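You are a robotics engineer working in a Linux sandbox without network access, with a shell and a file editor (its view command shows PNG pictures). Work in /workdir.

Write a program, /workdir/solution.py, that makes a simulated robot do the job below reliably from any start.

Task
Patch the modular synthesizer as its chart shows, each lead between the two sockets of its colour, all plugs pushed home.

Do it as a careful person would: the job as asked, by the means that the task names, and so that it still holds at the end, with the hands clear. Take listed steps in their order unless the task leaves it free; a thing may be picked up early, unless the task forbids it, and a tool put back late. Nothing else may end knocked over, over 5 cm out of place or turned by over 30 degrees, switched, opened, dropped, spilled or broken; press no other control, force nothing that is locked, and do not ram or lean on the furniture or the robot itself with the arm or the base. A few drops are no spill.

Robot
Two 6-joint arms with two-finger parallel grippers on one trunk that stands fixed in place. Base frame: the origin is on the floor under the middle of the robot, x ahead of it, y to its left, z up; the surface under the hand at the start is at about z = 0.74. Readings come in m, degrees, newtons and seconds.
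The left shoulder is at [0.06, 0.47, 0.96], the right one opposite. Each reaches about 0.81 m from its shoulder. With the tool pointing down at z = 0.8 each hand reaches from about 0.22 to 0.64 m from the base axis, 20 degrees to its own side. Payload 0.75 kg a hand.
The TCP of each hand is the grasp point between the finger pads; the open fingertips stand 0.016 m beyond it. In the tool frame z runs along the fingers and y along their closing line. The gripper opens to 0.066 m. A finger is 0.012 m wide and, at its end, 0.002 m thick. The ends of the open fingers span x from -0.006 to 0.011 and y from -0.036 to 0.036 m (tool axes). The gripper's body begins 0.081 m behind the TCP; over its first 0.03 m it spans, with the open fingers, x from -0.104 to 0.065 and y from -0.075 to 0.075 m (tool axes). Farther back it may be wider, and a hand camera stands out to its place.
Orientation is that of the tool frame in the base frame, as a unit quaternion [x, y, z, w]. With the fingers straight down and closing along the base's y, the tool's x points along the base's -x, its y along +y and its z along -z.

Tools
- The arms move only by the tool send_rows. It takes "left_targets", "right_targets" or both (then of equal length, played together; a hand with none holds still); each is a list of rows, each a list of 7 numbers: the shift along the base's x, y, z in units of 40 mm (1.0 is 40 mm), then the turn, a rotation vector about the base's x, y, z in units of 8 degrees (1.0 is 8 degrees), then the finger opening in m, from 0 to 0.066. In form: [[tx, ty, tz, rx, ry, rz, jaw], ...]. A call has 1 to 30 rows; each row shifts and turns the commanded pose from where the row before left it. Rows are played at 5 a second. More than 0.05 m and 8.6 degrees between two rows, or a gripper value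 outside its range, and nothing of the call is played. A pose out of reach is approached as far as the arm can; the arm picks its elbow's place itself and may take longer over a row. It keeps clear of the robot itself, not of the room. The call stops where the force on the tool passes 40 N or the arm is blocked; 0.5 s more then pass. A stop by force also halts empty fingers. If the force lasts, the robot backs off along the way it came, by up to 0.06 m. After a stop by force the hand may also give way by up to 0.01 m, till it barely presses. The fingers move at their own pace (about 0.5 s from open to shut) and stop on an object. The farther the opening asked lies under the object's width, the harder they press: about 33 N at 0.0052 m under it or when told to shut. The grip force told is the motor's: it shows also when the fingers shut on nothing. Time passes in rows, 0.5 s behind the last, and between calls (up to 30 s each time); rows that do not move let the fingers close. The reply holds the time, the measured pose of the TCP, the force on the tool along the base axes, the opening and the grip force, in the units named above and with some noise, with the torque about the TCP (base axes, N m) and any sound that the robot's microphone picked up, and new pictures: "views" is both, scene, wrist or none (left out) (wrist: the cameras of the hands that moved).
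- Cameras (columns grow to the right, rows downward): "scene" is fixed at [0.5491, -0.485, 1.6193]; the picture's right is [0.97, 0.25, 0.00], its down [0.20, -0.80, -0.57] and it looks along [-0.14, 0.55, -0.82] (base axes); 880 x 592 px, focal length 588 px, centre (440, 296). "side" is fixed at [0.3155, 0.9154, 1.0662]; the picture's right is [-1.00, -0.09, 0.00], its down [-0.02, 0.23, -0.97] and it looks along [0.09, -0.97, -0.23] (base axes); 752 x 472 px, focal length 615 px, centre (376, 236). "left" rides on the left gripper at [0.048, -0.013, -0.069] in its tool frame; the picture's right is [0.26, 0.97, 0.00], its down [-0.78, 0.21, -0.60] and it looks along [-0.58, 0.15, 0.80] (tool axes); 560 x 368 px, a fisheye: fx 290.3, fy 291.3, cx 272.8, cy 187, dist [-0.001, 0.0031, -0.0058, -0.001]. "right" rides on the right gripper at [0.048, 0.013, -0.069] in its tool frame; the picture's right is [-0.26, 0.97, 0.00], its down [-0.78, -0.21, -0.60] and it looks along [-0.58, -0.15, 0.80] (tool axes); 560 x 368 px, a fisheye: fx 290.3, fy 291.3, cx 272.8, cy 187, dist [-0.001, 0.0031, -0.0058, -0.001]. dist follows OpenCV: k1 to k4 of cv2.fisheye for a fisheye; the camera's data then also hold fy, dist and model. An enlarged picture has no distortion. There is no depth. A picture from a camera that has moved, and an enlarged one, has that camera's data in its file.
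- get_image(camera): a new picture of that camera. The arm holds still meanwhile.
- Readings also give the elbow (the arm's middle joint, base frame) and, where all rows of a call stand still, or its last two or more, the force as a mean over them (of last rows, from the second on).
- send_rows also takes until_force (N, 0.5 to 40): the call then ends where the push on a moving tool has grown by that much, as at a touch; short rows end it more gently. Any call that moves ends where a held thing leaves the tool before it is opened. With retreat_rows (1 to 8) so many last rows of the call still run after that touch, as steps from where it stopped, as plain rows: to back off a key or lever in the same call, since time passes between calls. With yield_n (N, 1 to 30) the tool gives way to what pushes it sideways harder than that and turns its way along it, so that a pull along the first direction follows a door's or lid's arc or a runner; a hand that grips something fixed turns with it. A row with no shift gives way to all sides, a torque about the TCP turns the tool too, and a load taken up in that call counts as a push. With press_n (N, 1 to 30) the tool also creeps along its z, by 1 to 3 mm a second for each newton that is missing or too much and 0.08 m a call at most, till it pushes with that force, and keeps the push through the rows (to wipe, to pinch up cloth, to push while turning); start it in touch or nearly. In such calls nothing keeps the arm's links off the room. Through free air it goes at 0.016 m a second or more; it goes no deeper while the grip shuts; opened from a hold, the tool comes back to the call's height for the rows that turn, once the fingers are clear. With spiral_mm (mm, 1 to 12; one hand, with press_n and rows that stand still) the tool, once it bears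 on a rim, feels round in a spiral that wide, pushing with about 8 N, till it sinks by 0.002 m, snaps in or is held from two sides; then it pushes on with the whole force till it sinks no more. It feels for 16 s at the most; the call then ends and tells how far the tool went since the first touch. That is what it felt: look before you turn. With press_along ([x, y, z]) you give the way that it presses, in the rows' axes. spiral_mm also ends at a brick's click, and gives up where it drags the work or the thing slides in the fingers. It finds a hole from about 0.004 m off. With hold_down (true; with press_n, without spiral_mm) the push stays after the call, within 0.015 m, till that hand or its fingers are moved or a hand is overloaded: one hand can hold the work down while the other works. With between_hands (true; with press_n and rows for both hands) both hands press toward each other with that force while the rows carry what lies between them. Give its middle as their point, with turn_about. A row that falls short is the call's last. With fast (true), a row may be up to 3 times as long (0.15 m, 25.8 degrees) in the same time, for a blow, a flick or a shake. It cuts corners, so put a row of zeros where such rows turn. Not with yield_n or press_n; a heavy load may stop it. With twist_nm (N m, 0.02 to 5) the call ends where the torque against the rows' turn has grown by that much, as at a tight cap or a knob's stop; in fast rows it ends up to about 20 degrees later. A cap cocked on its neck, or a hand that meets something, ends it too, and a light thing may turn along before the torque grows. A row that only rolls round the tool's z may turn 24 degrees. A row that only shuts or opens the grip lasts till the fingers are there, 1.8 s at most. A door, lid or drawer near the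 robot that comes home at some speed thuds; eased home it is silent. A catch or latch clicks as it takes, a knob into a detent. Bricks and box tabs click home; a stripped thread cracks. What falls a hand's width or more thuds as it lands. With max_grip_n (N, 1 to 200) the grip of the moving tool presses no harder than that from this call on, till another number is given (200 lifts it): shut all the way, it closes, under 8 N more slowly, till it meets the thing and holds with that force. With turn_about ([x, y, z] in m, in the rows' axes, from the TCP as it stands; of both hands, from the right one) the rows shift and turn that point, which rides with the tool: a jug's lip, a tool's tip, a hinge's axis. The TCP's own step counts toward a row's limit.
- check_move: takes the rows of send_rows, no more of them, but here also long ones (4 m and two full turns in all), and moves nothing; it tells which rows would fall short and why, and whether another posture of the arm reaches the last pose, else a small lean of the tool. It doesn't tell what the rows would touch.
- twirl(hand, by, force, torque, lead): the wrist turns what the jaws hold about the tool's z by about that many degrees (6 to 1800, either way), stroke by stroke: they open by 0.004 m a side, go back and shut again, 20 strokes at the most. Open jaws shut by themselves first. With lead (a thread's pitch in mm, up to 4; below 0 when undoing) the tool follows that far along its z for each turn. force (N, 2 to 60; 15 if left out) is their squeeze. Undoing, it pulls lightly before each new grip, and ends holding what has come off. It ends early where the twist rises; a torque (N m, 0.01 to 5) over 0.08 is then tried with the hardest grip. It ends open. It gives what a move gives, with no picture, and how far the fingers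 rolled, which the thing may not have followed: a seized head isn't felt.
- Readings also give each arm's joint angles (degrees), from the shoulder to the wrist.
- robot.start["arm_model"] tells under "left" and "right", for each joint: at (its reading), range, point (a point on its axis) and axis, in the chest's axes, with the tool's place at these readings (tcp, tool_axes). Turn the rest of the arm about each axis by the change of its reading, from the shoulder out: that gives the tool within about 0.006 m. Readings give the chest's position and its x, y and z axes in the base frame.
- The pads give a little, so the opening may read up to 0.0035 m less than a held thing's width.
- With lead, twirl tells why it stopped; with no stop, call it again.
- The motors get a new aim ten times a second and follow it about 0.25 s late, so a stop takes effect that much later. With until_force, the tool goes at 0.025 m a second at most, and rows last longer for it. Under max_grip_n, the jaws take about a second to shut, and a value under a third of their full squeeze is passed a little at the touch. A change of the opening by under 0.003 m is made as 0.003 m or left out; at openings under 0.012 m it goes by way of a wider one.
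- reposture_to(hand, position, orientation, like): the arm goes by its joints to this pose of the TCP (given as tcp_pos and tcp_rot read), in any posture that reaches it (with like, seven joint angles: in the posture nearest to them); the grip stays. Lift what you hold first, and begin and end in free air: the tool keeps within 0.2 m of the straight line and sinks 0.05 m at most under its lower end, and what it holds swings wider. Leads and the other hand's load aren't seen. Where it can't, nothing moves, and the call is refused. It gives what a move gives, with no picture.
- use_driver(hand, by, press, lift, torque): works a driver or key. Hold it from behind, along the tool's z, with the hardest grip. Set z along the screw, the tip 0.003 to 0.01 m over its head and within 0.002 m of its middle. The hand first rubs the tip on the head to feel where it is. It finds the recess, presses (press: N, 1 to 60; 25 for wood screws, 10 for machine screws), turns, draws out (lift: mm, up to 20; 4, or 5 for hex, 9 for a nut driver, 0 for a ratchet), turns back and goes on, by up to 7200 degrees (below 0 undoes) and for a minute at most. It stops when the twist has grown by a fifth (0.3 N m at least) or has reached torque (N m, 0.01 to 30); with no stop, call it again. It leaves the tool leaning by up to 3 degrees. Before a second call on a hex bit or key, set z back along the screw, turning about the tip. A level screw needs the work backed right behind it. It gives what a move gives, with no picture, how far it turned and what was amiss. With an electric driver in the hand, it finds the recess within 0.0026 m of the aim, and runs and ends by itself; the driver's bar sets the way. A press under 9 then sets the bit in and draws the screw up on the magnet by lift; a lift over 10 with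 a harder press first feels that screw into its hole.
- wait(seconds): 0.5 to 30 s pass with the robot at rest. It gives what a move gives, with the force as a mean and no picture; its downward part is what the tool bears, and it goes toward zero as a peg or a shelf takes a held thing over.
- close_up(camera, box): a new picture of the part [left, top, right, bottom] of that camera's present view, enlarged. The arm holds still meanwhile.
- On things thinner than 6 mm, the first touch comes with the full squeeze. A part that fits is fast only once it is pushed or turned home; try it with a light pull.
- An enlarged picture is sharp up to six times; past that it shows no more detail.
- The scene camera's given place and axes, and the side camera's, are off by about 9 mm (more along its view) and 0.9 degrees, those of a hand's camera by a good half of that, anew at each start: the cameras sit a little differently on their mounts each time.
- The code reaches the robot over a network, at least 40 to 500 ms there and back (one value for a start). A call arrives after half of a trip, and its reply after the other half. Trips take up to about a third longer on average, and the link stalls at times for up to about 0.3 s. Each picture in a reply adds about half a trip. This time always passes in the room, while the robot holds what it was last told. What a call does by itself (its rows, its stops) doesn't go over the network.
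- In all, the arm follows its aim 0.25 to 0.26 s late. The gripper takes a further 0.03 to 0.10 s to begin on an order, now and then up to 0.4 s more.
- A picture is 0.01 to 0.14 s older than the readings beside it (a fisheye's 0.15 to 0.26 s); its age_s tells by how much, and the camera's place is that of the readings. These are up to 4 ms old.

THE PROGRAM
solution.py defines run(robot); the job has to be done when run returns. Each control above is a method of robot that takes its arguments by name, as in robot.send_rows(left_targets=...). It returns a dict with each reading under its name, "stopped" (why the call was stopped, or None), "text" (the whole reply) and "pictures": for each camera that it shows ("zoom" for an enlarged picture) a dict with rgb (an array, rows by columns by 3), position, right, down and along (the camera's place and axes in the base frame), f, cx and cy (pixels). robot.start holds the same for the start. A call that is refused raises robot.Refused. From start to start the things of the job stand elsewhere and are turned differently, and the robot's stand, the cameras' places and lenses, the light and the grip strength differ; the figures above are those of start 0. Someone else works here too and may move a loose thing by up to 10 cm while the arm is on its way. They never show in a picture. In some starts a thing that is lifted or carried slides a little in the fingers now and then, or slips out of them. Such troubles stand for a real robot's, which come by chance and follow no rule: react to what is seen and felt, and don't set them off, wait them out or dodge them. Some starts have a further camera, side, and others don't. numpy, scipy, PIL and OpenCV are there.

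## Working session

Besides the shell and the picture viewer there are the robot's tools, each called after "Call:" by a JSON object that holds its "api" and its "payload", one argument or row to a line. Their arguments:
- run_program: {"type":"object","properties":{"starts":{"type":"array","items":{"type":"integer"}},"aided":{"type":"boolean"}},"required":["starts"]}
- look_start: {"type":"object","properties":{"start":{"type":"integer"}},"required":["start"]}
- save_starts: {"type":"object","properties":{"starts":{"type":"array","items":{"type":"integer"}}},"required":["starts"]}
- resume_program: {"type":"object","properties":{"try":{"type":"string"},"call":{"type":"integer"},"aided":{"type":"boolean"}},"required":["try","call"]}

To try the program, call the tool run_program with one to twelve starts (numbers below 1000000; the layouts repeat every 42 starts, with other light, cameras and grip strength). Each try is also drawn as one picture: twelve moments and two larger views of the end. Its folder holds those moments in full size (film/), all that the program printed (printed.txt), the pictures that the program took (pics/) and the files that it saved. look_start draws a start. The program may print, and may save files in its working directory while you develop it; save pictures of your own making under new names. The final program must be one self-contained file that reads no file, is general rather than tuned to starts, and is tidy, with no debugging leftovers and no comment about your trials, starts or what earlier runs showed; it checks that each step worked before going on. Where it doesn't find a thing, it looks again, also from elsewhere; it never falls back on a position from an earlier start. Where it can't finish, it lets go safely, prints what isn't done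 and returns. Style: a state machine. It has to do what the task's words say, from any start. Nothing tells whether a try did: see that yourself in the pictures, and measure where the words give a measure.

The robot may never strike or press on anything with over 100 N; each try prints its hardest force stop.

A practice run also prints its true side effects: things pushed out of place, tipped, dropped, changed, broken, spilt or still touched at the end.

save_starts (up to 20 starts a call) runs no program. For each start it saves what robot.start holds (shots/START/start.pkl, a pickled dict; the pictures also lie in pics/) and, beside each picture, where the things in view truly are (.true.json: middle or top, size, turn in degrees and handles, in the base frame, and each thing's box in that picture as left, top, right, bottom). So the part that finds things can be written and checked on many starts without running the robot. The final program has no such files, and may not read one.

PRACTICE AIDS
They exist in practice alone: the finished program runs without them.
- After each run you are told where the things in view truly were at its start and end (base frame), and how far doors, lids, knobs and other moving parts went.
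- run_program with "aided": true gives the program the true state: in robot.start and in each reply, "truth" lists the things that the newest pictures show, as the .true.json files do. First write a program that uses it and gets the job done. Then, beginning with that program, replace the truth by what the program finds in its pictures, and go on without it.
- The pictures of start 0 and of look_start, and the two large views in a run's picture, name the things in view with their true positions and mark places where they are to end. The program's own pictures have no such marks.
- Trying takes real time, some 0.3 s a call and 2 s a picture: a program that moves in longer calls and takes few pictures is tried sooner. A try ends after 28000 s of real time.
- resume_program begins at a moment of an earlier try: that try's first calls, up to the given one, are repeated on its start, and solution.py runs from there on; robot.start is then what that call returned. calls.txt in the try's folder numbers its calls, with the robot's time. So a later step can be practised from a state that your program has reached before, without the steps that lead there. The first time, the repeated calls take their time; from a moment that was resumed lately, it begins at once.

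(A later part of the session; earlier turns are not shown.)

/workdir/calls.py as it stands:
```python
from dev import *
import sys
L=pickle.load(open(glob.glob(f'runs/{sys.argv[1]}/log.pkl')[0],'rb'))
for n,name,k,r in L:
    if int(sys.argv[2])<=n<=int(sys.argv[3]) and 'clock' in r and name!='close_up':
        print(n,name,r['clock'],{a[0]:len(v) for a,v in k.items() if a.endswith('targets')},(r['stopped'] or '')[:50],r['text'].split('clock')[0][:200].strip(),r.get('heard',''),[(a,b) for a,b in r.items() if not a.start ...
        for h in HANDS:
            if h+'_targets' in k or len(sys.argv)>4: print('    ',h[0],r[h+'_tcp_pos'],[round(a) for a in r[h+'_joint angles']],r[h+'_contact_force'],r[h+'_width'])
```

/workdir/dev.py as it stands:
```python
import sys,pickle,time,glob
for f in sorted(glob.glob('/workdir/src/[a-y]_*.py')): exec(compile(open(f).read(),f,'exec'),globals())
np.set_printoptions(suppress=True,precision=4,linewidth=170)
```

```bash
cd /workdir && cat runs/043_start60/notes.txt | head -150
```

```text
626 catch yellow t=0 real=0
   219 catch 0.0 [301 51.9 1263] [383 90.5 967] -34.3 37
   221 hanging off by [-49.9 52.6 -8.4] [0.06 -0.40 -0.91] 0.18
!! 631 catch: the hanging plug cannot be seen
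633 catch yellow t=0 real=44
   222 catch 0.0 [299 47.2 1264] [381 83.5 965] -40.9 37
   224 hanging off by [8.2 7.2 -8.4] [0.23 -0.12 -0.97] 0.16
!! 637 catch: the hanging plug cannot be seen
639 catch yellow t=0 real=70
   225 catch 0.0 [300 -21.5 1350] [388 7.5 1060] -61.7 43
   227 hanging off by [119 17.9 -170] [0.59 0.03 -0.81] 0.66
   229 hanging off by [115 29.0 -165] [0.55 0.32 -0.77] 0.57
!! 654 catch: the right hand did not arrive
656 catch yellow t=1234 real=149
   230 catch 0.0 [300 34.3 1308] [369 58.0 984] -41.5 37
!! 662 catch: the left hand did not arrive
664 catch yellow t=1243 real=165
   231 catch 0.0 [297 19.5 1353] [388 29.7 1060] -49.0 37
!! 669 catch: the left hand did not arrive
671 catch yellow t=1257 real=189
   232 catch 0.0 [303 86.2 1194] [386 88.5 881] -41.7 30.0
!! 677 catch: the left hand did not arrive
```

```bash
cd /workdir && cat solution.py && python3 calls.py 043_start60 626 700 both | head -120
```

```text
import sys; sys.path.insert(0,'/workdir')
from devlog import *
def run(robot):
    j,state=restore(robot,'039_start60',626)
    for k in (1,2,3,1,2,0):
        j.lead.tried=[CHANCE.uniform((0.2,0,1),(0.5,0.4,1.4)) for _ in range(k)]
        try:
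            j.step(j.catch); print(k,'caught',lean_of(j.lead.inserter.held))
        except Setback as e:
            print(k,e); j.recover()
        if not j.other(j.lead.inserter).hold: break
    j.rig.robot.dump()
627 send_rows 1151.8 {'l': 24, 'r': 24}    []
     l [0.3793, 0.1794, 1.1994] [19, 0, 0, 84, 61, 81, -5] [11.5, -1.9, 4.4] 0.0657
     r [0.3035, -0.0032, 1.3521] [43, 11, 0, 63, 89, 61, 13] [-9.7, -8.8, -8.5] 0.0048
628 send_rows 1157.2 {'l': 24, 'r': 24}    []
     l [0.2973, 0.1565, 1.0468] [50, -16, 0, 118, 11, 39, 13] [6.5, -5.1, -0.2] 0.0657
     r [0.3079, 0.0465, 1.2701] [47, 17, 0, 67, 90, 59, 14] [12.8, 14.1, 5.3] 0.0048
629 wait 1161.8 {}    []
     l [0.2971, 0.1566, 1.0471] [50, -16, 0, 118, 11, 39, 13] [4.3, -3.3, 1.4] 0.0657
     r [0.3072, 0.046, 1.2705] [47, 17, 0, 67, 90, 59, 14] [10.2, 11.0, 3.9] 0.0048
634 send_rows 1171.2 {'l': 8, 'r': 8}    []
     l [0.3056, 0.1543, 1.0411] [42, -13, 0, 118, 33, 43, -12] [-6.9, 4.5, -3.6] 0.0657
     r [0.3047, 0.041, 1.2784] [47, 16, 0, 68, 89, 58, 16] [11.6, 13.0, 4.0] 0.0048
635 wait 1175.7 {}    []
     l [0.3061, 0.154, 1.0415] [42, -13, 0, 118, 33, 43, -12] [-4.6, 2.7, -2.4] 0.0657
     r [0.3046, 0.0405, 1.2787] [47, 16, 0, 68, 89, 58, 16] [10.4, 9.9, 3.7] 0.0048
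640 send_rows 1185.8 {'l': 11, 'r': 11}    []
     l [0.343, 0.1015, 1.1339] [40, -1, 0, 88, 34, 62, -24] [-5.9, 4.4, -4.5] 0.0657
     r [0.3058, -0.0286, 1.3669] [41, 6, 0, 65, 85, 59, 22] [1.4, 1.9, -5.0] 0.0048
641 wait 1190.4 {}    []
     l [0.3432, 0.1013, 1.1344] [40, -1, 0, 88, 34, 62, -24] [-4.5, 2.6, -2.3] 0.0657
     r [0.3055, -0.029, 1.3687] [41, 6, 0, 65, 85, 59, 22] [5.1, 4.6, 0.0] 0.0048
644 send_rows 1198.8 {'r': 21}    []
     l [0.3438, 0.101, 1.1348] [40, -1, 0, 88, 34, 63, -24] [-2.6, 1.6, -1.9] 0.0657
     r [0.1923, -0.0688, 1.5026] [50, 5, 0, 34, 61, 65, 59] [0.2, 0.1, -6.8] 0.0048
645 wait 1203.4 {}    []
     l [0.3439, 0.1009, 1.1349] [40, -1, 0, 88, 34, 63, -24] [-2.4, 2.2, -1.3] 0.0657
     r [0.1912, -0.0699, 1.5038] [50, 5, 0, 34, 61, 65, 59] [2.4, 2.2, -3.0] 0.0048
648 send_rows 1213.5 {'r': 22}    []
     l [0.3441, 0.1008, 1.1349] [40, -1, 0, 88, 34, 63, -24] [-1.2, 1.5, -0.1] 0.0657
     r [0.1674, -0.2047, 1.5963] [28, -2, 0, 23, 78, 68, 72] [-6.0, 0.9, -13.1] 0.0048
649 send_rows 1218.5 {'r': 22}    []
     l [0.3442, 0.1007, 1.1348] [40, -1, 0, 88, 34, 63, -24] [-0.9, 1.8, -0.6] 0.0657
     r [0.0112, -0.2819, 1.6149] [22, -14, 0, 21, 93, 75, 74] [2.4, -0.5, 10.8] 0.0048
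650 send_rows 1223.5 {'r': 22}    []
     l [0.3443, 0.1007, 1.1347] [40, -1, 0, 88, 34, 63, -24] [-1.9, 0.3, -0.6] 0.0657
     r [-0.0905, -0.2979, 1.5332] [12, -39, 0, 46, 92, 89, 50] [-0.2, -1.8, 12.6] 0.0048
651 send_rows 1230.1 {'r': 30}    []
     l [0.3443, 0.1007, 1.1346] [40, -1, 0, 88, 34, 63, -24] [-1.1, 0.2, -0.7] 0.0657
     r [0.0012, -0.7994, 1.472] [94, -40, 0, 40, 155, 106, 66] [-0.7, -0.1, -2.7] 0.0048
652 send_rows 1232.4 {'r': 30}    []
     l [0.3441, 0.1008, 1.1346] [40, -1, 0, 88, 34, 63, -24] [-1.4, 0.3, 0.4] 0.0657
     r [0.1375, -0.7999, 1.4735] [110, -40, 0, 39, 169, 106, 72] [1.3, 0.9, 2.1] 0.0048
653 send_rows 1233.2 {'r': 30}    []
     l [0.3441, 0.1008, 1.1346] [40, -1, 0, 88, 34, 63, -24] [-0.8, 0.8, 0.8] 0.0657
     r [0.1532, -0.7839, 1.4722] [110, -39, 0, 40, 175, 108, 73] [2.1, -1.5, -4.0] 0.0048
654 send_rows 1234.0 {'r': 9}    []
     l [0.3441, 0.1007, 1.1346] [40, -1, 0, 88, 34, 63, -24] [-1.5, 0.1, -0.3] 0.0657
     r [0.1496, -0.7693, 1.4734] [109, -40, 0, 44, 176, 111, 73] [2.1, -1.0, 15.6] 0.0048
657 send_rows 1238.4 {'l': 30, 'r': 30}    []
     l [0.3441, 0.1007, 1.1345] [40, -1, 0, 88, 34, 63, -24] [-0.2, -0.5, -1.4] 0.0657
     r [0.1496, -0.7691, 1.4734] [109, -40, 0, 45, 176, 111, 73] [2.3, -0.8, 10.8] 0.0048
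658 send_rows 1239.1 {'l': 12, 'r': 12}    []
     l [0.3441, 0.1008, 1.1341] [40, -1, 0, 88, 34, 63, -24] [3.7, -2.6, 4.5] 0.0657
     r [0.1496, -0.7691, 1.4734] [109, -40, 0, 45, 176, 111, 73] [1.3, -1.6, 10.6] 0.0048
659 send_rows 1239.9 {'l': 30, 'r': 30}    []
     l [0.3439, 0.1007, 1.1289] [40, -1, 0, 88, 34, 62, -23] [7.8, -5.2, 4.0] 0.0657
     r [0.1495, -0.769, 1.4734] [109, -40, 0, 45, 176, 111, 73] [1.1, -0.2, 10.7] 0.0048
660 send_rows 1240.7 {'l': 30, 'r': 30}    []
     l [0.3414, 0.1029, 1.1171] [41, -1, 0, 91, 33, 60, -22] [9.3, -6.8, 4.1] 0.0657
     r [0.1495, -0.769, 1.4734] [109, -40, 0, 45, 176, 111, 73] [1.5, -0.4, 9.3] 0.0048
661 send_rows 1241.5 {'l': 1, 'r': 1}    []
     l [0.3415, 0.1029, 1.1171] [41, -1, 0, 91, 33, 60, -22] [8.2, -6.9, 3.4] 0.0657
     r [0.1495, -0.769, 1.4734] [109, -40, 0, 45, 176, 111, 73] [1.1, -0.5, 8.5] 0.0048
662 send_rows 1242.9 {'l': 20, 'r': 20}    []
     l [0.3436, 0.1016, 1.1271] [40, -1, 0, 89, 34, 62, -24] [-6.6, 4.4, -4.7] 0.0657
     r [0.0953, -0.8938, 1.489] [107, -36, 0, 14, 154, 78, 81] [0.2, -0.9, -6.6] 0.0048
665 send_rows 1251.2 {'l': 25, 'r': 25}    []
     l [0.3358, 0.0951, 1.1137] [42, 1, 0, 89, 33, 63, -21] [-7.4, 6.6, -5.5] 0.0657
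     r [0.1293, -0.8999, 1.4687] [110, -40, 0, 20, 157, 84, 80] [0.1, -3.8, 13.0] 0.0048
666 send_rows 1252.2 {'l': 28, 'r': 28}    []
     l [0.3348, 0.0912, 1.1122] [42, 2, 0, 88, 33, 64, -20] [-6.5, 5.3, -4.3] 0.0657
     r [0.1317, -0.9035, 1.4646] [110, -41, 0, 21, 157, 84, 79] [-2.3, 3.1, -13.6] 0.0048
667 send_rows 1253.0 {'l': 27, 'r': 27}    []
     l [0.3361, 0.0824, 1.1116] [43, 3, 0, 86, 33, 64, -16] [-7.1, 6.1, -4.8] 0.0657
     r [0.1323, -0.9053, 1.4627] [110, -41, 0, 20, 157, 84, 79] [-1.6, 3.7, -15.3] 0.0048
668 send_rows 1254.1 {'l': 28, 'r': 28}    []
     l [0.344, 0.072, 1.1191] [43, 5, 0, 83, 34, 64, -12] [-2.3, 3.3, 0.9] 0.0657
     r [0.1128, -0.835, 1.4644] [101, -46, 0, 46, 175, 104, 71] [2.0, -2.5, 11.2] 0.0048
669 send_rows 1256.6 {'l': 27, 'r': 27}    []
     l [0.3414, 0.0567, 1.1031] [43, 9, 0, 80, 36, 66, -17] [5.1, -4.3, 1.2] 0.0657
     r [0.1696, -0.8657, 1.4474] [109, -46, 0, 37, 172, 99, 72] [-1.8, 3.3, -5.7] 0.0048
672 send_rows 1263.7 {'l': 26, 'r': 26}    []
     l [0.3354, 0.0412, 1.0928] [45, 12, 0, 78, 36, 68, -14] [-8.3, 7.0, -4.3] 0.0657
     r [0.1714, -0.8684, 1.4443] [110, -47, 0, 38, 172, 99, 72] [0.1, -2.9, 8.9] 0.0048
673 send_rows 1264.4 {'l': 29, 'r': 29}    []
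     l [0.3386, 0.0422, 1.0871] [45, 12, 0, 78, 36, 67, -14] [9.4, -7.8, 4.0] 0.0657
     r [0.1714, -0.8684, 1.4443] [110, -47, 0, 38, 172, 99, 72] [0.0, -1.6, 8.9] 0.0048
674 send_rows 1265.2 {'l': 29, 'r': 29}    []
     l [0.3368, 0.0495, 1.0828] [44, 10, 0, 82, 36, 65, -14] [10.2, -9.3, 3.1] 0.0657
     r [0.1727, -0.8623, 1.443] [110, -47, 0, 39, 172, 100, 72] [1.7, -6.0, 16.9] 0.0048
675 send_rows 1266.0 {'l': 30, 'r': 30}    []
     l [0.3363, 0.0537, 1.0809] [44, 10, 0, 83, 35, 64, -14] [10.5, -9.0, 2.9] 0.0657
     r [0.1735, -0.8326, 1.4382] [110, -48, 0, 47, 175, 108, 71] [0.3, -2.7, 14.7] 0.0048
676 send_rows 1266.8 {'l': 7, 'r': 7}    []
     l [0.3359, 0.0546, 1.0796] [44, 9, 0, 84, 35, 64, -14] [9.3, -9.2, 3.3] 0.0657
     r [0.1742, -0.8306, 1.4373] [110, -49, 0, 48, 175, 108, 71] [1.2, -2.3, 15.5] 0.0048
677 send_rows 1268.6 {'l': 6, 'r': 6}    []
     l [0.3469, 0.0152, 1.1687] [44, 20, 0, 54, 40, 80, -13] [-9.6, 9.1, -7.3] 0.0657
     r [0.1699, -0.8771, 1.4401] [109, -47, 0, 37, 172, 98, 72] [-0.8, 5.0, -22.0] 0.0048
```

```bash
cd /workdir && cat src/j_work.py
```

```text
class Lead:
    """A lead of the chart, and how the work on it stands."""

    def __init__(self, colour, pair):
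        self.colour, self.pair = colour, tuple(sorted(pair))
        self.sockets = self.pair  # in the order in which they are to be filled
        self.ways = {}  # for each hand as the inserter: the cost and the order of the sockets
        self.inserter = None
        self.last_seen = None
        self.lifted, self.misses = False, 0  # whether it has been picked up, and the failed tries since
        self.decoys = []  # places where a plug seemed to lie but could not be taken
        self.heading, self.shunned = None, []  # the inserting tool's heading, and those tried at this socket
        self.tried = []  # places at which the plug did not get from one hand to the other
        self.standing = None  # the panel's pose as the inserter sees it, while a plug stands in its socket
        self.setbacks, self.streak = 0, 0  # in all, and since it was last picked up or a plug went home


class Worker:
    """Moving, looking and gripping, as the states of the job use them."""

    def __init__(self, robot):
        self.rig = Rig(robot)
        self.hands = self.rig.hands
        self.room = Room()
        self.planner = Planner(self.hands, self.room)
        self.lead = None

    def other(self, hand):
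        return self.hands[self.hands[0] is hand]

    def travel(self, goals, speed=1.0):
        """Bring one or both tools to their poses by a clear route; if one is held back, return the way they came."""
        routes, faults = self.planner.routes({hand: hand.arm.posture(pose) for hand, pose in goals.items()})
        note("travel", faults) if faults > 3 else None
        if faults > 20:
            raise Setback("there is no clear route")
        try:
            self.rig.follow(routes, speed)
            for hand, goal in goals.items():
                if hand.pose.gap(goal)[0] > 0.025:
                    raise Blocked(f"the {hand.name} hand did not arrive")
        except Blocked:
            reached = min(length(route - hand.q).argmin() for hand, route in routes.items())
            self.rig.follow({hand: np.vstack([hand.q, route[reached::-1]]) for hand, route in routes.items()}, 0.6)
            raise

    def park(self, *hands):
        goals = {hand: Pose((0.33, 0.33 * SIDE[hand.name], 1.02), tool(0, 5)) for hand in hands}
        if any(hand.pose.gap(goal)[0] > 0.03 for hand, goal in goals.items()):
            self.travel(goals)

    def sight(self, hand, point, radius, floor=0.0):
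        other = self.other(hand)
        return Sight(self.rig.look(hand, point, radius), hand, self.lead.colour, other if other.hold else None, floor)

    def see(self, hand, guess, reach, depth, swing=20):
        """The likeliest plug near a guess and its merit, from a new picture."""
        return self.sight(hand, guess.ahead(-BARREL_LENGTH / 2).p, reach + 0.035).find(guess, reach, depth, swing)

    def see_held(self, hand, holder):
        """The plug in the other hand, however it has turned there."""
        sight, found = self.sight(hand, holder.plug.ahead(-0.005).p, 0.07), []
        for swing in (0, 35, -35, 70, -70, 100, -100):
            plug, merit = sight.find(holder.pose @ swivelled(holder.held, swing), 0.022, 0.025, 25)
            found.append((merit - 0.1 * (swing != 0), plug))
            if merit > SEEN:
                break
        merit, plug = max(found, key=lambda entry: entry[0])
        if merit < GLIMPSED:
            raise Setback(f"the plug in the {holder.name} hand cannot be seen")
        return plug

    def inspect(self, hand, sight=None):
        """Measure how the held plug sits in the fingers. With no picture given, it may have turned far."""
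        sigma, swings = ((0.001, 0.0005, 0.002, 1, 4), [0]) if sight else ((0.002, 0.0007, 0.003, 2, 6), [0, 18, -18, 36, -36])
        sight, found = sight or self.sight(hand, hand.plug.ahead(-0.01).p, 0.045), []
        for swing in swings:
            plug, merit = sight.settle(hand.pose @ swivelled(hand.held, swing), vec(*sigma))
            found.append((merit - 0.09 * (swing != 0), hand.pose.inverse() @ plug))
            if merit > SEEN:
                break
        merit, held = max(found, key=lambda entry: entry[0])
        hand.held = hand.held.toward(plug_pose(held.p, held.z, (0, 1, 0)), ramp(merit, -0.1, 0.15))
        note("held", hand.name, hand.held.p * 1e3, lean_of(hand.held), f"{merit:.2f}", hand.width * 1e3)

    def find_hanging(self, hand, expected):
        """See where a plug hangs; if that is far from where it should, the other hand brings it there."""
        holder = self.other(hand)
        for _ in range(3):
            self.rig.wait(4)
            plug, merit = self.see(hand, expected, 0.06, 0.05, 30)
            if merit < PLAIN:
                plug, merit = max((plug, merit), self.see(hand, expected, 0.13, 0.1, 40), key=lambda fit: fit[1])
            note("hanging off by", (plug.p - expected.p) * 1e3, plug.z, f"{merit:.2f}")
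            if merit < SEEN:
                raise Setback("the hanging plug cannot be seen")
            if norm(plug.p - expected.p) < 0.055:
                return plug
            self.travel({holder: within_reach(holder, holder.pose.shifted(0.8 * (expected.p - plug.p)))}, 0.4)
        raise Setback("the plug does not hang where it can be caught")

    def watch(self, hand, plug):
        """Wait till a hanging plug has stopped swinging, and tell where it hangs."""
        seen = []
        for _ in range(14):
            found, merit = self.see(hand, plug, 0.025, 0.025)
            if merit < GLIMPSED:
                raise Setback("the hanging plug is out of sight")
            seen = seen[-2:] + [found]
            places = np.array([found.ahead(GRIP_SPOT["barrel"]).p for found in seen])
            plug = plug_pose(places.mean(0), sum(found.z for found in seen)).ahead(-GRIP_SPOT["barrel"])
            note("watch", (places[-1] - places.mean(0)) @ hand.eye.R * 1e3, f"{merit:.2f}")
            if len(seen) == 3 and length(places - places.mean(0)).max() < 0.002:
                break
            self.rig.wait(CHANCE.uniform(3, 5))
        return plug

    def take(self, hand, plug, part, aim, stops=()):
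        """Close in on a plug, look by look, and grip that part of it; aim(plug) is the tool's pose for the grip."""
        seen, spot = plug, GRIP_SPOT[part]
        for back in (*stops, 0, 0, 0):
            self.rig.go(hand, aim(plug).ahead(-back))
            found, merit = self.see(hand, seen, 0.01 + back / 4, 0.012 + back / 5)
            if back > 0.03 and merit < (SEEN if self.lead.misses < 8 else GLIMPSED):
                raise Setback(f"the {self.lead.colour} plug is not where it was expected")
            if merit > GLIMPSED:
                seen = found
                plug = seen if back else plug.shifted(seen.ahead(spot).p - plug.ahead(spot).p)
            miss = np.abs(aim(plug).local(hand.pose.p))
            note("take", back * 1e3, aim(plug).local(hand.pose.p) * 1e3, f"{merit:.2f}")
            there = back == 0 and np.all(miss < (0.002, 0.003, 0.0018))
            if there:
                break
        if not there or norm(hand.force) > 22:
            self.rig.go(hand, hand.pose)  # so that the fingers bear on nothing as they shut
        if np.any(miss > (0.005, 0.006, 0.004)):
            raise Setback(f"the {hand.name} hand does not get at the {part}")
        held = hand.pose.inverse() @ seen.ahead(spot)
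        self.rig.grip(hand, 0, rows=2)
        low, high = (0.0038, 0.0075) if part == "pin" else (0.0105, 0.0145)
        note("width", hand.width * 1e3)
        if not low < hand.width < high:
            raise Setback(f"the {hand.name} hand missed the {part}")
        hand.hold, hand.held = part, plug_pose(held.p * (1, 0, 1), held.z * (1, 0, 1), (0, 1, 0)).ahead(-spot)

    def let_go(self, hand, back=0.055):
        hand.hold = None
        self.rig.grip(hand, 0.026)
        self.rig.go(hand, within_reach(hand, hand.pose.ahead(-back)))

    def pass_plug(self, giver, taker, lean=None):
        """Let the taker grip the free part of the plug that the giver holds, and the giver let go."""
        part = "barrel" if giver.hold == "pin" else "pin"
        self.inspect(giver)
        for _ in range(3):
            give, take, faults = plan_pass(self.planner, giver, taker, lean, self.lead.tried)
            if faults > 20 and part == "barrel":
                give, take, faults = plan_pass(self.planner, giver, taker, 80, self.lead.tried)
            self.lead.tried.append(take.ahead(-Arm.HAND).p)
            note("pass", faults, (give @ giver.held).p * 1e3, (give @ giver.held).z)
            if faults > 30:
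                raise Setback("there is no room to pass the plug")
            taker.jaw = 0.028
            self.travel({giver: give, taker: take.ahead(-0.055)}, 0.8)
            plug = self.see_held(taker, giver)
            turned = (lean_of(giver.pose.inverse() @ plug) - lean_of(giver.held) + 180) % 360 - 180
            note("seen off by", (plug.p - giver.plug.p) * 1e3, turned)
            if abs(turned) < 15:
                self.take(taker, plug, part, functools.partial(following, take, give @ giver.held), (0.02,))
                self.lead.tried = []
                self.let_go(giver)
                self.inspect(taker)
                return
            giver.held = swivelled(giver.held, turned)
        raise Setback("the plug keeps turning in the fingers")

    def sight_socket(self, hand, panel, socket):
        """Look at the held plug and the rings around it; returns the panel's pose and the tip's place from the socket."""
        sight = self.sight(hand, hand.plug.p, 0.06, panel.world(SOCKETS[socket])[2] - 0.001)
        self.inspect(hand, sight)
        sight.floor = 0.0
        free = [other for other in SOCKETS if other not in self.room.seated]
        span = 0.024 if panel is self.room.panel else 0.009
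        traced, rings = trace_rings(sight, panel, free, [hand.plug], hand.plug.ahead(PIN_LENGTH).p, span)
        panel = traced if rings > 0.3 else panel
        tip = hand.plug.ahead(PIN_LENGTH).p - panel.world(SOCKETS[socket])
        note("tip", tip * 1e3, "rings", rings, "panel", (panel.world(SOCKETS[socket]) - self.room.panel.world(SOCKETS[socket])) * 1e3)
        return panel, tip, rings

    def cord_at_pin(self, hand):
        """Whether another lead's cord lies at the held plug's pin, where the barrel would trap it; rings look like a white one."""
        sight = self.sight(hand, hand.plug.p, 0.03)
        patch = plane_points(plug_pose(hand.plug.ahead(0.006).p, sight.eye - hand.plug.p, hand.plug.z), 0.007, 0.005, 0.001)
        note("cord at pin", f"{sight.clutter(patch, 'white').mean():.2f}")
        return sight.clutter(patch, "white").mean() > 0.22

    def height_of(self, hand, socket):
        """How high a plug seems to stand over its socket, or None if it is hidden."""
        home = over_socket(self.room.panel, socket, 0, 0)
        sight = Sight(self.rig.look(hand, home.ahead(-0.015).p, 0.04), hand, self.room.seated[socket], floor=PANEL_Z - 0.003)
        plug, merit = sight.settle(home, vec(0.002, 0.002, 0.004, 1, 1))
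        shift, view = plug.ahead(-BARREL_LENGTH).p - home.ahead(-BARREL_LENGTH).p, home.ahead(-BARREL_LENGTH).p - sight.eye
        note("height", socket, shift * 1e3, 1e3 * (shift[2] - view[2] * (shift[:2] @ view[:2]) / (view[:2] @ view[:2])), f"{merit:.2f}")
        return shift[2] - view[2] * (shift[:2] @ view[:2]) / (view[:2] @ view[:2]) if merit > GLIMPSED else None

    def comb(self, hand, foot, axes, way):
        """Draw the open fingertips this way just over the panel, past the foot of a plug, to take a cord from under it."""
        first = Pose(foot + 0.001 * UP - 0.014 * way - axes @ vec(FINGER_X + FINGER_HALF, 0, FINGER_TIP), axes)
        self.rig.grip(hand, 0.021)
        self.rig.go(hand, first.ahead(-0.04), first, speed=0.5)
        note("comb", (hand.pose.p - first.p) * 1e3, hand.force)
        first = first.shifted((hand.pose.p[2] - first.p[2] + 0.002) * UP)
        self.rig.go(hand, first, first.shifted(0.034 * way), speed=0.3)
        note("comb", (hand.pose.p - first.p - 0.034 * way) * 1e3, hand.force)
        self.let_go(hand, 0.03)

    def climb(self, hand, way):
        """Lift a hand this way from among the cords, step by step; where one catches on it, go back, turn and try again."""
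        start = hand.pose
        for twist in (0, 25, -25, 50, -50):
            low = Pose(start.p, rot_z(math.radians(twist)) @ start.R)
            steps = [within_reach(hand, low.shifted(part * way)) for part in np.linspace(0, 1, 2 + int(norm(way) / 0.03))]
            if twist:
                self.rig.go(hand, start, steps[0])
            for step in steps[1:]:
                self.rig.go(hand, step)
                note("climb", twist, (step.p - hand.pose.p) * 1e3) if hand.pose.gap(step)[0] > 0.005 else None
                if hand.pose.gap(step)[0] > 0.01:
                    break
            else:
                return
        raise Blocked(f"the {hand.name} hand is caught in a cord")
```

```bash
cd /workdir && cat src/k_job.py
```

```text
LEAD_PATIENCE, JOB_PATIENCE = 16, 45  # setbacks after which a lead, or the whole job, is given up
AIM_SHIFTS = vec(-5, -12, 2, -5, -18, 9, -12, 2) / 10000  # tries at a hole, along the view, where sight is least sure


class Job(Worker):
    """The state machine: each state is a method that does one step and returns the next state.

    One hand, the helper, holds a lead up by the pin of one plug. The other, the inserter, catches the hanging
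    plug by its barrel and pushes it home, then takes the second plug from the helper and pushes that home.
    """

    def __init__(self, robot):
        super().__init__(robot)
        self.refusal = robot.Refused
        self.surveyed = False
        self.leads = []
        self.unchecked = False  # whether the plugs need a look, for a hand may have pulled at a cord
        self.heard, self.proud, self.pressed = set(), set(), []  # sockets whose plugs snapped, are not home, were pushed again
        self.setbacks = 0

    def run(self, state=None):
        state = state or self.calibrate
        while state:
            try:
                state = self.step(state)
            except (Setback, self.refusal) as setback:
                print(f"{state.__name__}: {setback}")
                self.unchecked |= isinstance(setback, Blocked)
                state = self.recover

    def step(self, state):
        return state()

    def open_sockets(self, lead=None):
        return [socket for socket in (lead or self.lead).sockets if socket not in self.room.seated]

    def to_press(self):
        return [socket for socket in sorted(self.proud) if self.pressed.count(socket) < 2]

    def calibrate(self):
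        """Find where each hand's camera truly sits, from its view of its own fingertips."""
        self.park(*self.hands)
        for hand in self.hands:
            views = []
            for opening in (OPEN, 0.03):
                self.rig.grip(hand, opening)
                self.rig.wait(0.5)
                views.append((self.rig.picture(hand, (110, 40, 450, 340)), hand.pose, hand.width))
            hand.lens_shift, merit = camera_offset(views)
            hand.gains = white_balance(views[0][0].rgb)
            note("lens", hand.lens_shift * 1e3, f"{merit:.2f}", hand.gains)
            self.rig.grip(hand, OPEN)
        return self.survey

    def survey(self):
        """Look at the panel from several sides: that gives its place and the errors of the joints' readings."""
        target, views = vec(0.43, -0.04, PANEL_Z), []
        panel, count = find_rings(self.rig.overview(target, 0.3))
        note("overview", count, panel.p * 1e3)
        target[:2] = panel.p[:2] if count >= 12 else target[:2]
        for hand in self.hands[::-1]:
            wanted = len(views) + 4
            for turned, tilt, roll in ((0, 15, 0), (-45, 20, 20), (45, 20, -20), (0, 40, 0), (-25, 30, -15), (25, 30, 15), (0, 25, 0)):
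                pose = plan_view(hand, target, 0.26, turned, tilt, roll)
                if pose and len(views) < wanted:
                    self.travel({hand: pose})
                    panel, count = find_rings(self.rig.picture(hand, (40, 0, 520, 280)))
                    note("view", hand.name, turned, tilt, count)
                    if count >= 9 and not views:
                        target = panel.p
                    if count >= 14:
                        views.append((hand, hand.q - hand.offsets, hand.pose.inverse() @ panel))
                        self.room.panel = solve_offsets(views, self.hands)
                        target = self.room.panel.p
            self.park(hand)
            if len(views) < wanted - 2:
                raise Setback(f"the {hand.name} camera does not find the sockets")
        note("survey", self.room.panel.p * 1e3, heading_of(self.room.panel.R[:, 0]), *[np.degrees(h.offsets) for h in self.hands])
        self.surveyed = True
        return self.decide

    def read_chart(self):
        """Read which sockets each colour joins; a reading counts if it finds every colour on just two."""
        target = self.room.panel.p + (0.28, 0.04, 0.04)
        for (distance, part, tilt), hand in itertools.product(((0.38, 0.5, 40), (0.34, 0.2, 45), (0.42, 0.8, 50)), self.hands):
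            pose = plan_view(hand, target, distance, -part * bearing(hand, target), tilt)
            if not pose:
                continue
            self.travel({hand: pose})
            camera = self.rig.picture(hand, (60, 0, 500, 300))
            self.park(hand)
            chart, merit = find_chart(camera, hand.gains, self.room.panel)
            marked = read_dots(camera, chart)
            note("chart", f"{merit:.2f}", chart.p * 1e3, marked)
            if merit > 0.3:
                self.room.chart, target = chart, chart.p
                if "unclear" not in marked and all(len(pair) == 2 for pair in marked.values()):
                    self.leads = [Lead(colour, pair) for colour, pair in marked.items()]
                    return self.decide
        raise Setback("the chart cannot be read")

    def choose_lead(self):
        """Choose the next lead so that the patched cords will be least in the way of those that follow.

        One that was put down or dropped goes first, for it lies on top; one that cannot be picked up goes later.
        """
        leads = {lead.pair: lead for lead in self.leads if self.open_sockets(lead) and lead.setbacks < LEAD_PATIENCE}
        if not leads:
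            return self.finish
        ways = plan_order(self.room, self.hands, list(leads))
        delays = {pair: 2 * lead.misses - 8 * lead.lifted + 20 * len(self.open_sockets(lead)) for pair, lead in leads.items()}
        ways.sort(key=lambda way: way[0] + delays[way[1]])
        lead = self.lead = leads[ways[0][1]]
        lead.ways = {hand: (cost, sockets) for cost, pair, hand, sockets in ways[::-1] if pair == lead.pair}
        seated = [socket for socket in lead.pair if socket in self.room.seated]
        self.planner.anchor = over_socket(self.room.panel, seated[0], 0, 0) if seated else None
        return self.pick

    def decide(self):
        """Choose the next step from what is known and what the hands hold."""
        lead, anchor, holding = self.lead, self.planner.anchor, any(hand.hold for hand in self.hands)
        if self.setbacks >= JOB_PATIENCE:
            return self.lay_down if holding else self.finish
        if lead and lead.standing:
            return self.push_home if lead.inserter.hold or self.rig.snapped else self.regrip
        if not holding and self.room.seated and not anchor and (self.unchecked or self.to_press()):
            return self.check_plugs if self.unchecked else self.press_again
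        if not holding:
            return self.survey if not self.surveyed else self.choose_lead if self.leads else self.read_chart
        if lead.setbacks >= LEAD_PATIENCE or not self.surveyed or (lead.streak >= 4 and not anchor):
            return self.lay_down
        helper = self.other(lead.inserter)
        if lead.inserter.hold and (helper.hold or anchor) and self.grip_serves():
            return self.insert
        return self.hand_back if not helper.hold else self.hand_over if anchor else self.catch

    def best_seating(self, held=None):
        """The least cost of filling the next socket with this grip or any, and the lean and the posture that go with it."""
        anchor = self.planner.anchor
        seating = Seating(self.room, self.lead.inserter, self.open_sockets()[0], held)
        costs = seating.cost(self.room.arches(), anchor and anchor.p)
        best = np.unravel_index(costs.argmin(), costs.shape)
        return costs[best], lean_of(held) if held else LEANS[best[0]], seating.postures[0][best]

    def grip_serves(self):
        hand = self.lead.inserter
        fingertips = hand.held.local(vec(FINGER_X, 0, FINGER_TIP))
        return (hand.hold == "barrel" and 12 < lean_of(hand.held) < 50 and -0.024 < fingertips[2] < -0.0045
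                and self.best_seating(hand.held)[0] < self.best_seating()[0] + 10 + 3 * self.lead.streak)

    def loose_plugs(self, sight):
        """The plugs that lie on the table or the panel and have not proved decoys, with their merits."""
        found = [entry for floor in (TABLE_Z, PANEL_Z)[:1 + (self.lead.setbacks > 0)] for entry in sight.lying(floor + BARREL_RADIUS)]
        return [(plug, merit) for plug, merit in found if not self.room.hides(plug.p, sight.eye)
                and self.room.gap(beads(plug.p, plug.ahead(-PLUG_BACK).p, 3, 0.0)) < 0.025]

    def find_lead(self):
        """Look for the lead's loose plugs: where they were last seen, then all round the box and on it."""
        lead, spots = self.lead, [(x, side * 0.25) for x in (-0.11, 0.02, 0.15) for side in (1, -1)]
        spots += [(-0.16, 0), (0, 0), (0.18, 0)] + [(x, side * 0.4) for x in (-0.08, 0.08) for side in (1, -1)]
        places = [self.room.panel.world(vec(x, y, TABLE_Z - PANEL_Z)) for x, y in spots]
        places = [(place, True) for place in ([] if lead.last_seen is None else [lead.last_seen]) + places]
        while places:
            place, roughly = places.pop(0)
            hand = min(self.hands, key=lambda hand: norm(place - hand.arm.shoulder))
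            pose = plan_view(hand, place, 0.29, *CHANCE.uniform(-12, 12, 1) * min(lead.setbacks, 3))
            if not pose:
                continue
            hand.jaw = OPEN
            self.park(self.other(hand))
            self.travel({hand: pose})
            camera = self.rig.picture(hand, (40, 0, 520, 300))
            for other in self.leads:
                if other.last_seen is None and other is not lead:
                    other.last_seen = next((plug.p for plug, _ in self.loose_plugs(Sight(camera, hand, other.colour))), None)
            sight = Sight(camera, hand, lead.colour)
            found = [(plug, merit) for plug, merit in self.loose_plugs(sight) if near_any(plug.p, lead.decoys, 0.03) < 1.5][:2]
            note("lying", *[np.r_[plug.p * 1e3, heading_of(plug.z), merit * 100] for plug, merit in found])
            if found and roughly and norm(found[0][0].p - place) > 0.1:
                places.insert(0, (found[0][0].p, False))
            elif found:
                return sight, found
        lead.decoys = []
        raise Setback(f"the {lead.colour} lead is nowhere to be seen")

    def pick(self):
        """Lift the lead by one plug: the helper takes a pin, or else the inserter a barrel."""
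        self.lead.misses += 1
        lead, plans, (sight, found) = self.lead, [], self.find_lead()
        for (plug, merit), hand, part in itertools.product(found, self.hands, ("pin", "barrel")):
            goal, faults, dislike = plan_pick(self.room, sight, hand, plug, part)
            inserter = hand if part == "barrel" else self.other(hand)
            dislike += 2 * faults + 5 * over(0.8 - merit) + 3 * (part == "barrel") + 4 * near_any(plug.p, lead.decoys, 0.03)
            if faults < 15:
                plans.append((dislike + lead.ways[inserter][0], inserter, hand, part, plug, goal, faults))
        if not plans:
            lead.decoys += [plug.p for plug, _ in found]
            raise Setback(f"the {lead.colour} lead lies out of reach")
        _, lead.inserter, hand, part, plug, goal, faults = min(plans, key=lambda plan: plan[0])
        lead.sockets, lead.last_seen = lead.ways[lead.inserter][1], plug.p
        lead.decoys.append(plug.p)
        note("pick", hand.name, part, faults, "inserter", lead.inserter.name, lead.sockets)
        self.park(self.other(hand))
        hand.jaw = PICK_OPENING[part]
        self.travel({hand: goal.ahead(-0.055)})
        self.take(hand, plug, part, lambda seen: off_the_ground(following(goal, plug, seen), seen, part), (0.055, 0.02))
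        lead.lifted, lead.misses, lead.streak, lead.decoys, lead.tried = True, 0, 0, [], []
        self.rig.go(hand, within_reach(hand, hand.pose.shifted(0.05 * UP)))
        if not self.planner.anchor:
            self.rig.go(hand, within_reach(hand, hand.pose.shifted(vec(over(SAFE_X - hand.pose.p[0]), 0, 0.27))), speed=0.7)
        self.inspect(hand)
        return self.decide

    def hand_back(self):
        """The inserter holds the plug at an angle that does not serve: the helper takes it by the pin."""
        self.pass_plug(self.lead.inserter, self.other(self.lead.inserter))
        return self.decide

    def hand_over(self):
        """The inserter takes the second plug from the helper, at the lean that its socket asks for."""
        self.pass_plug(self.other(self.lead.inserter), self.lead.inserter, self.best_seating()[1])
        return self.decide

    def hang_lead(self):
        """Bring the hands to where the inserter faces the hanging plug; if it holds that plug, it lets it hang."""
        lead, catcher, holder = self.lead, self.lead.inserter, self.other(self.lead.inserter)
        (_, lean, onward), (least_lean, cant) = self.best_seating(), CATCHES[len(lead.tried) % len(CATCHES)]
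        lean = max(lean, least_lean)
        hold, plug, faults = plan_catch(self.planner, holder, catcher, lean, cant, onward, lead.tried)
        note("catch", faults, hold.p * 1e3, plug.p * 1e3, heading_of(-plug.R[:, 0]), lean)
        goal = catching(plug, lean, abs(cant) * SIDE[catcher.name])
        lead.tried.append(goal.ahead(-Arm.HAND).p)
        catcher.jaw = catcher.jaw if catcher.hold else OPEN
        self.travel({catcher: before(goal, plug, 0.1), holder: hold}, 0.6)
        if catcher.hold:
            self.rig.go(catcher, before(goal, plug, 0.025))
            catcher.hold = None
            self.rig.grip(catcher, OPEN)
            self.rig.go(catcher, before(goal, plug, 0.1))
        return plug, lean, cant

    def catch(self):
        """The inserter takes the hanging plug by its barrel, at the lean that its socket asks for."""
        hand, (expected, lean, cant) = self.lead.inserter, self.hang_lead()
        plug = self.find_hanging(hand, expected)
        side = np.sign(plug.z @ expected.R[:, 1] + 0.025 * SIDE[hand.name])  # the cord bulges to the other side
        note("side", side * np.sign(cant) * SIDE[hand.name], cant)
        aim = functools.partial(closing_on, expected, lean, side * cant)
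        self.rig.go(hand, before(aim(plug), expected, 0.1), before(aim(plug), expected, 0.04))
        self.take(hand, self.watch(hand, plug), "barrel", aim)
        self.rig.go(hand, before(hand.pose, expected, 0.1))
        self.inspect(hand)
        if not self.grip_serves():
            raise Setback("the plug sits askew in the fingers")
        self.lead.tried = []
        return self.decide

    def lay_down(self):
        """Put the lead down, to begin afresh with it or to leave it."""
        if all(hand.hold for hand in self.hands):
            with contextlib.suppress(Setback):
                self.hang_lead()
        hand, *others = sorted((hand for hand in self.hands if hand.hold), key=lambda hand: hand is self.lead.inserter)
        with contextlib.suppress(Setback):
            for other in others:
                self.let_go(other)
            self.park(self.other(hand))
            if not self.planner.anchor:
                spot = vec(0.4, self.room.panel.p[1] + 0.26 * SIDE[hand.name], TABLE_Z + 0.06)
                high = Pose(spot + 0.28 * UP, tool(bearing(hand, spot), 10))
                beyond = (spot - hanging_spot(high @ hand.held)) * (1, 1, 0) + (0.1, 0, 0)
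                self.travel({hand: within_reach(hand, high.shifted(beyond))}, 0.6)
                self.rig.go(hand, Pose(spot, high.R), speed=0.6)
            drops = -np.arange(0, 0.3, 0.005)[:, None] * UP
            plug, q = hand.plug.shifted(drops), hand.arm.posture(hand.pose.shifted(drops))
            gaps = np.minimum(self.room.gap(body(hand, q)), self.room.gap(beads(plug.ahead(PIN_LENGTH).p, plug.ahead(-PLUG_BACK).p, 3, 0.007)))
            self.rig.go(hand, hand.pose.shifted(drops[np.argmax((gaps < 0.008) | (hand.arm.strain(q, 8) > 0))]))
        self.lead.last_seen = hand.plug.p
        self.let_go(hand)
        return self.decide

    def insert(self):
        """Carry the plug to its socket, and down beside it past the other cords; the helper comes along with the other plug."""
        lead, socket, panel = self.lead, self.open_sockets()[0], self.room.panel
        hand, helper, aside = lead.inserter, self.other(lead.inserter), plan_descent(self.room, socket, len(lead.shunned))
        lead.heading, waiting, faults = plan_insertion(self.planner, hand, helper, socket, aside, lead.shunned)
        lead.shunned.append(lead.heading)
        note("insert", socket, faults, "heading", lead.heading, (waiting.p - panel.world(SOCKETS[socket])) * 1e3, "aside", aside * 1e3)
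        if not helper.hold:
            self.park(helper)
        hover = over_socket(panel, socket, lead.heading, HOVER).shifted(aside)
        self.travel({hand: hover @ hand.held.inverse()} | ({helper: waiting} if helper.hold else {}), 0.8)
        self.inspect(hand)
        if not self.grip_serves():
            raise Setback("the plug has shifted in the fingers")
        self.rig.go(hand, hover.ahead(HOVER - PIN_LENGTH - 0.018) @ hand.held.inverse())
        self.rig.snapped = False
        return self.find_hole

    def find_hole(self):
        """Lower the pin onto the socket by sight; where it lands on the rim, lift it and aim again."""
        lead, socket, panel = self.lead, self.open_sockets()[0], self.room.panel
        hand, most_rings = lead.inserter, 0

        def aim(height):
            return over_socket(panel, socket, lead.heading, PIN_LENGTH + height).shifted(aside) @ hand.held.inverse()

        for attempt, aside in enumerate(np.outer(AIM_SHIFTS, compass(lead.heading))):
            for height in (0.018, 0.01) if attempt == 0 else (0.01,):
                self.rig.go(hand, hand.pose.shifted(over(aim(0.004).p[2] - hand.pose.p[2]) * UP), aim(height))
                panel, tip, rings = self.sight_socket(hand, panel, socket)
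                most_rings = max(most_rings, rings)
            if most_rings < 0.3:
                self.surveyed = bool(self.room.seated) or lead.streak == 0
                raise Setback("the socket cannot be seen")
            self.rig.go(hand, aim(0.003), aim(-0.005), speed=0.3)
            for _ in range(4):
                above = tip[2]
                panel, tip, _ = self.sight_socket(hand, panel, socket)
                stuck = tip[2] > above - 0.001
                if norm(tip[:2]) > np.interp(-tip[2], (0.001, 0.002, 0.006, 0.012), (0.0017, 0.0035, 0.0035, 0.006)) or (stuck and tip[2] > -0.0065):
                    break
                if stuck or tip[2] < -0.011:
                    if len(lead.shunned) < 4 and self.cord_at_pin(hand):
                        raise Setback("another cord lies under the plug")
                    lead.standing, lead.streak = panel, 0
                    return self.push_home
                self.rig.go(hand, hand.pose.shifted((-0.016 - tip[2] if tip[2] < -0.003 else -0.005) * UP))
        raise Setback("the pin does not find the hole")

    def push_home(self):
        """Push the plug that stands in its socket till it is heard to snap home, and let go."""
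        lead, hand, socket = self.lead, self.lead.inserter, self.open_sockets()[0]
        spot = lead.standing.world(SOCKETS[socket])
        upright = hand.pose.shifted((spot - hand.plug.ahead(-0.02).p) * (1, 1, 0))
        for force in (17, 20, 23, 26, 28, 30):
            if not self.rig.snapped and hand.plug.p[2] > spot[2] - 0.004:
                with contextlib.suppress(Blocked):
                    self.rig.push_down(hand, upright.shifted((hand.pose.p - upright.p) * UP), force)
                note("push", force, (hand.plug.p - spot) * 1e3, int(self.rig.snapped))
        self.rig.go(hand, hand.pose)
        if self.rig.snapped:
            self.heard.add(socket)
        if socket not in self.heard and lead.streak < 4:
            self.let_go(hand, 0.03)
            raise Setback("the plug has not snapped home")
        moved = (spot - self.room.panel.world(SOCKETS[socket])) * (1, 1, 0)
        self.room.panel = self.room.panel.shifted(moved * ramp(norm(moved), 0.005, 0.009))  # the box itself may have been pushed
        self.room.seated[socket], lead.standing, lead.shunned, lead.streak = lead.colour, None, [], 0
        self.planner.anchor = over_socket(self.room.panel, socket, 0, 0) if self.open_sockets() else None
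        self.unchecked |= socket not in self.heard or socket in self.proud or not any(map(self.open_sockets, self.leads))
        self.let_go(hand, 0.03)
        self.climb(hand, -0.1 * hand.pose.z)
        return self.decide

    def regrip(self):
        """Take the plug that stands in its socket by the barrel again; if a cord may hold it up, comb that out first."""
        lead, hand = self.lead, self.lead.inserter
        guess = over_socket(lead.standing, self.open_sockets()[0], lead.heading, 0.006)
        plug, merit = self.sight(hand, guess.p, 0.05, guess.p[2] - 0.007).settle(guess, vec(0.0015, 0.0015, 0.006, 2, 2))
        note("standing", (plug.p - guess.p) * 1e3 + 6 * UP, f"{merit:.2f}")
        if merit < FAINT or lead.streak > 8:
            lead.standing = None
            raise Setback("the plug is no longer in its socket")
        goal = Pose(plug.p, tool(lead.heading)) @ grip_on("barrel", lean_of(hand.held)).inverse()
        if 0 < lead.streak < 5 and abs(plug.p[2] - guess.p[2]) < 0.004:
            self.comb(hand, vec(*plug.p[:2], guess.p[2] - 0.006), goal.R, -(-1) ** lead.streak * compass(lead.heading))
        self.take(hand, plug, "barrel", functools.partial(following, goal, plug))
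        return self.push_home

    def check_plugs(self):
        """Look from both sides whether a plug stands higher than those around it; a plug snaps only the first time."""
        rises = {socket: [] for socket in self.room.seated}
        for hand in self.hands:
            hand.jaw, pose = OPEN, plan_view(hand, self.room.panel.p, 0.33, 0, 30)
            if pose:
                self.park(self.other(hand))
                self.travel({hand: pose})
                heights = {socket: height for socket in rises if (height := self.height_of(hand, socket)) is not None}
                for socket, height in heights.items():
                    around = sorted(heights, key=lambda other: norm(SOCKETS[other] - SOCKETS[socket]))[:7]
                    rises[socket].append(height - np.quantile([heights[other] for other in around], 0.5, method="lower"))
        note("rises", *[f"{s}" + "/".join(f"{1e3 * r:.1f}" for r in seen) for s, seen in rises.items()])
        self.proud = {socket for socket, seen in rises.items() if min(seen, default=0) > 0.002 or socket not in self.heard}
        self.unchecked = False
        return self.decide

    def press_again(self):
        """Go to a plug that is not home, from the side that the cords leave free."""
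        socket = self.to_press()[0]
        lead = self.lead = next(lead for lead in self.leads if socket in lead.pair)
        far_end = self.room.panel.world(SOCKETS[lead.pair[lead.pair[0] == socket]])
        self.pressed.append(socket)
        hand, lean, lead.heading = plan_press(self.room, self.hands, socket, far_end)
        guess, hand.held = over_socket(self.room.panel, socket, lead.heading, 0.003), grip_on("barrel", lean)
        hand.jaw, goal = 0.026, guess @ hand.held.inverse()
        self.park(self.other(hand))
        self.travel({hand: within_reach(hand, goal.ahead(-0.13))})
        self.rig.go(hand, goal.ahead(-0.04))
        plug, merit = self.sight(hand, guess.p, 0.05, PANEL_Z - 0.002).find(guess, 0.01, 0.01, 5)
        note("press", socket, hand.name, lead.heading, (plug.p - guess.p) * 1e3, f"{merit:.2f}")
        if merit < GLIMPSED:
            raise Setback("the plug cannot be seen in its socket")
        del self.room.seated[socket]
        lead.inserter, lead.standing, lead.streak, self.rig.snapped = hand, self.room.panel.shifted(plug.p - guess.p), 0, False
        return self.regrip

    def recover(self):
        """Draw back from whatever went wrong, and start again from what the hands hold."""
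        self.setbacks += 1
        if self.setbacks > JOB_PATIENCE + 3:
            return self.finish
        if self.lead:
            self.lead.setbacks += 1
            self.lead.streak += 1
        for hand in self.hands:
            with contextlib.suppress(Setback, self.refusal):
                if not hand.hold and hand.jaw < OPEN:
                    self.let_go(hand, 0.03)
                if hand.pose.p[2] < PANEL_Z + HOVER and not (self.lead and self.lead.standing and hand is self.lead.inserter):
                    self.climb(hand, min(PANEL_Z + HOVER + 0.02 - hand.pose.p[2], 0.07) * UP)
        return self.decide

    def finish(self):
        """Take the hands away, and tell what is not done."""
        for hand in self.hands * 2:
            with contextlib.suppress(Setback, self.refusal):
                if hand.hold:
                    self.let_go(hand)
                self.park(hand)
        undone = [] if self.leads else ["the chart is not read"]
        undone += [f"the {lead.colour} lead is not patched" for lead in self.leads if self.open_sockets(lead)]
        undone += [f"a {colour} plug is not home" for socket, colour in self.room.seated.items() if socket in self.proud]
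        print("Not done: " + "; ".join(undone) if undone else "All leads are patched.")
```

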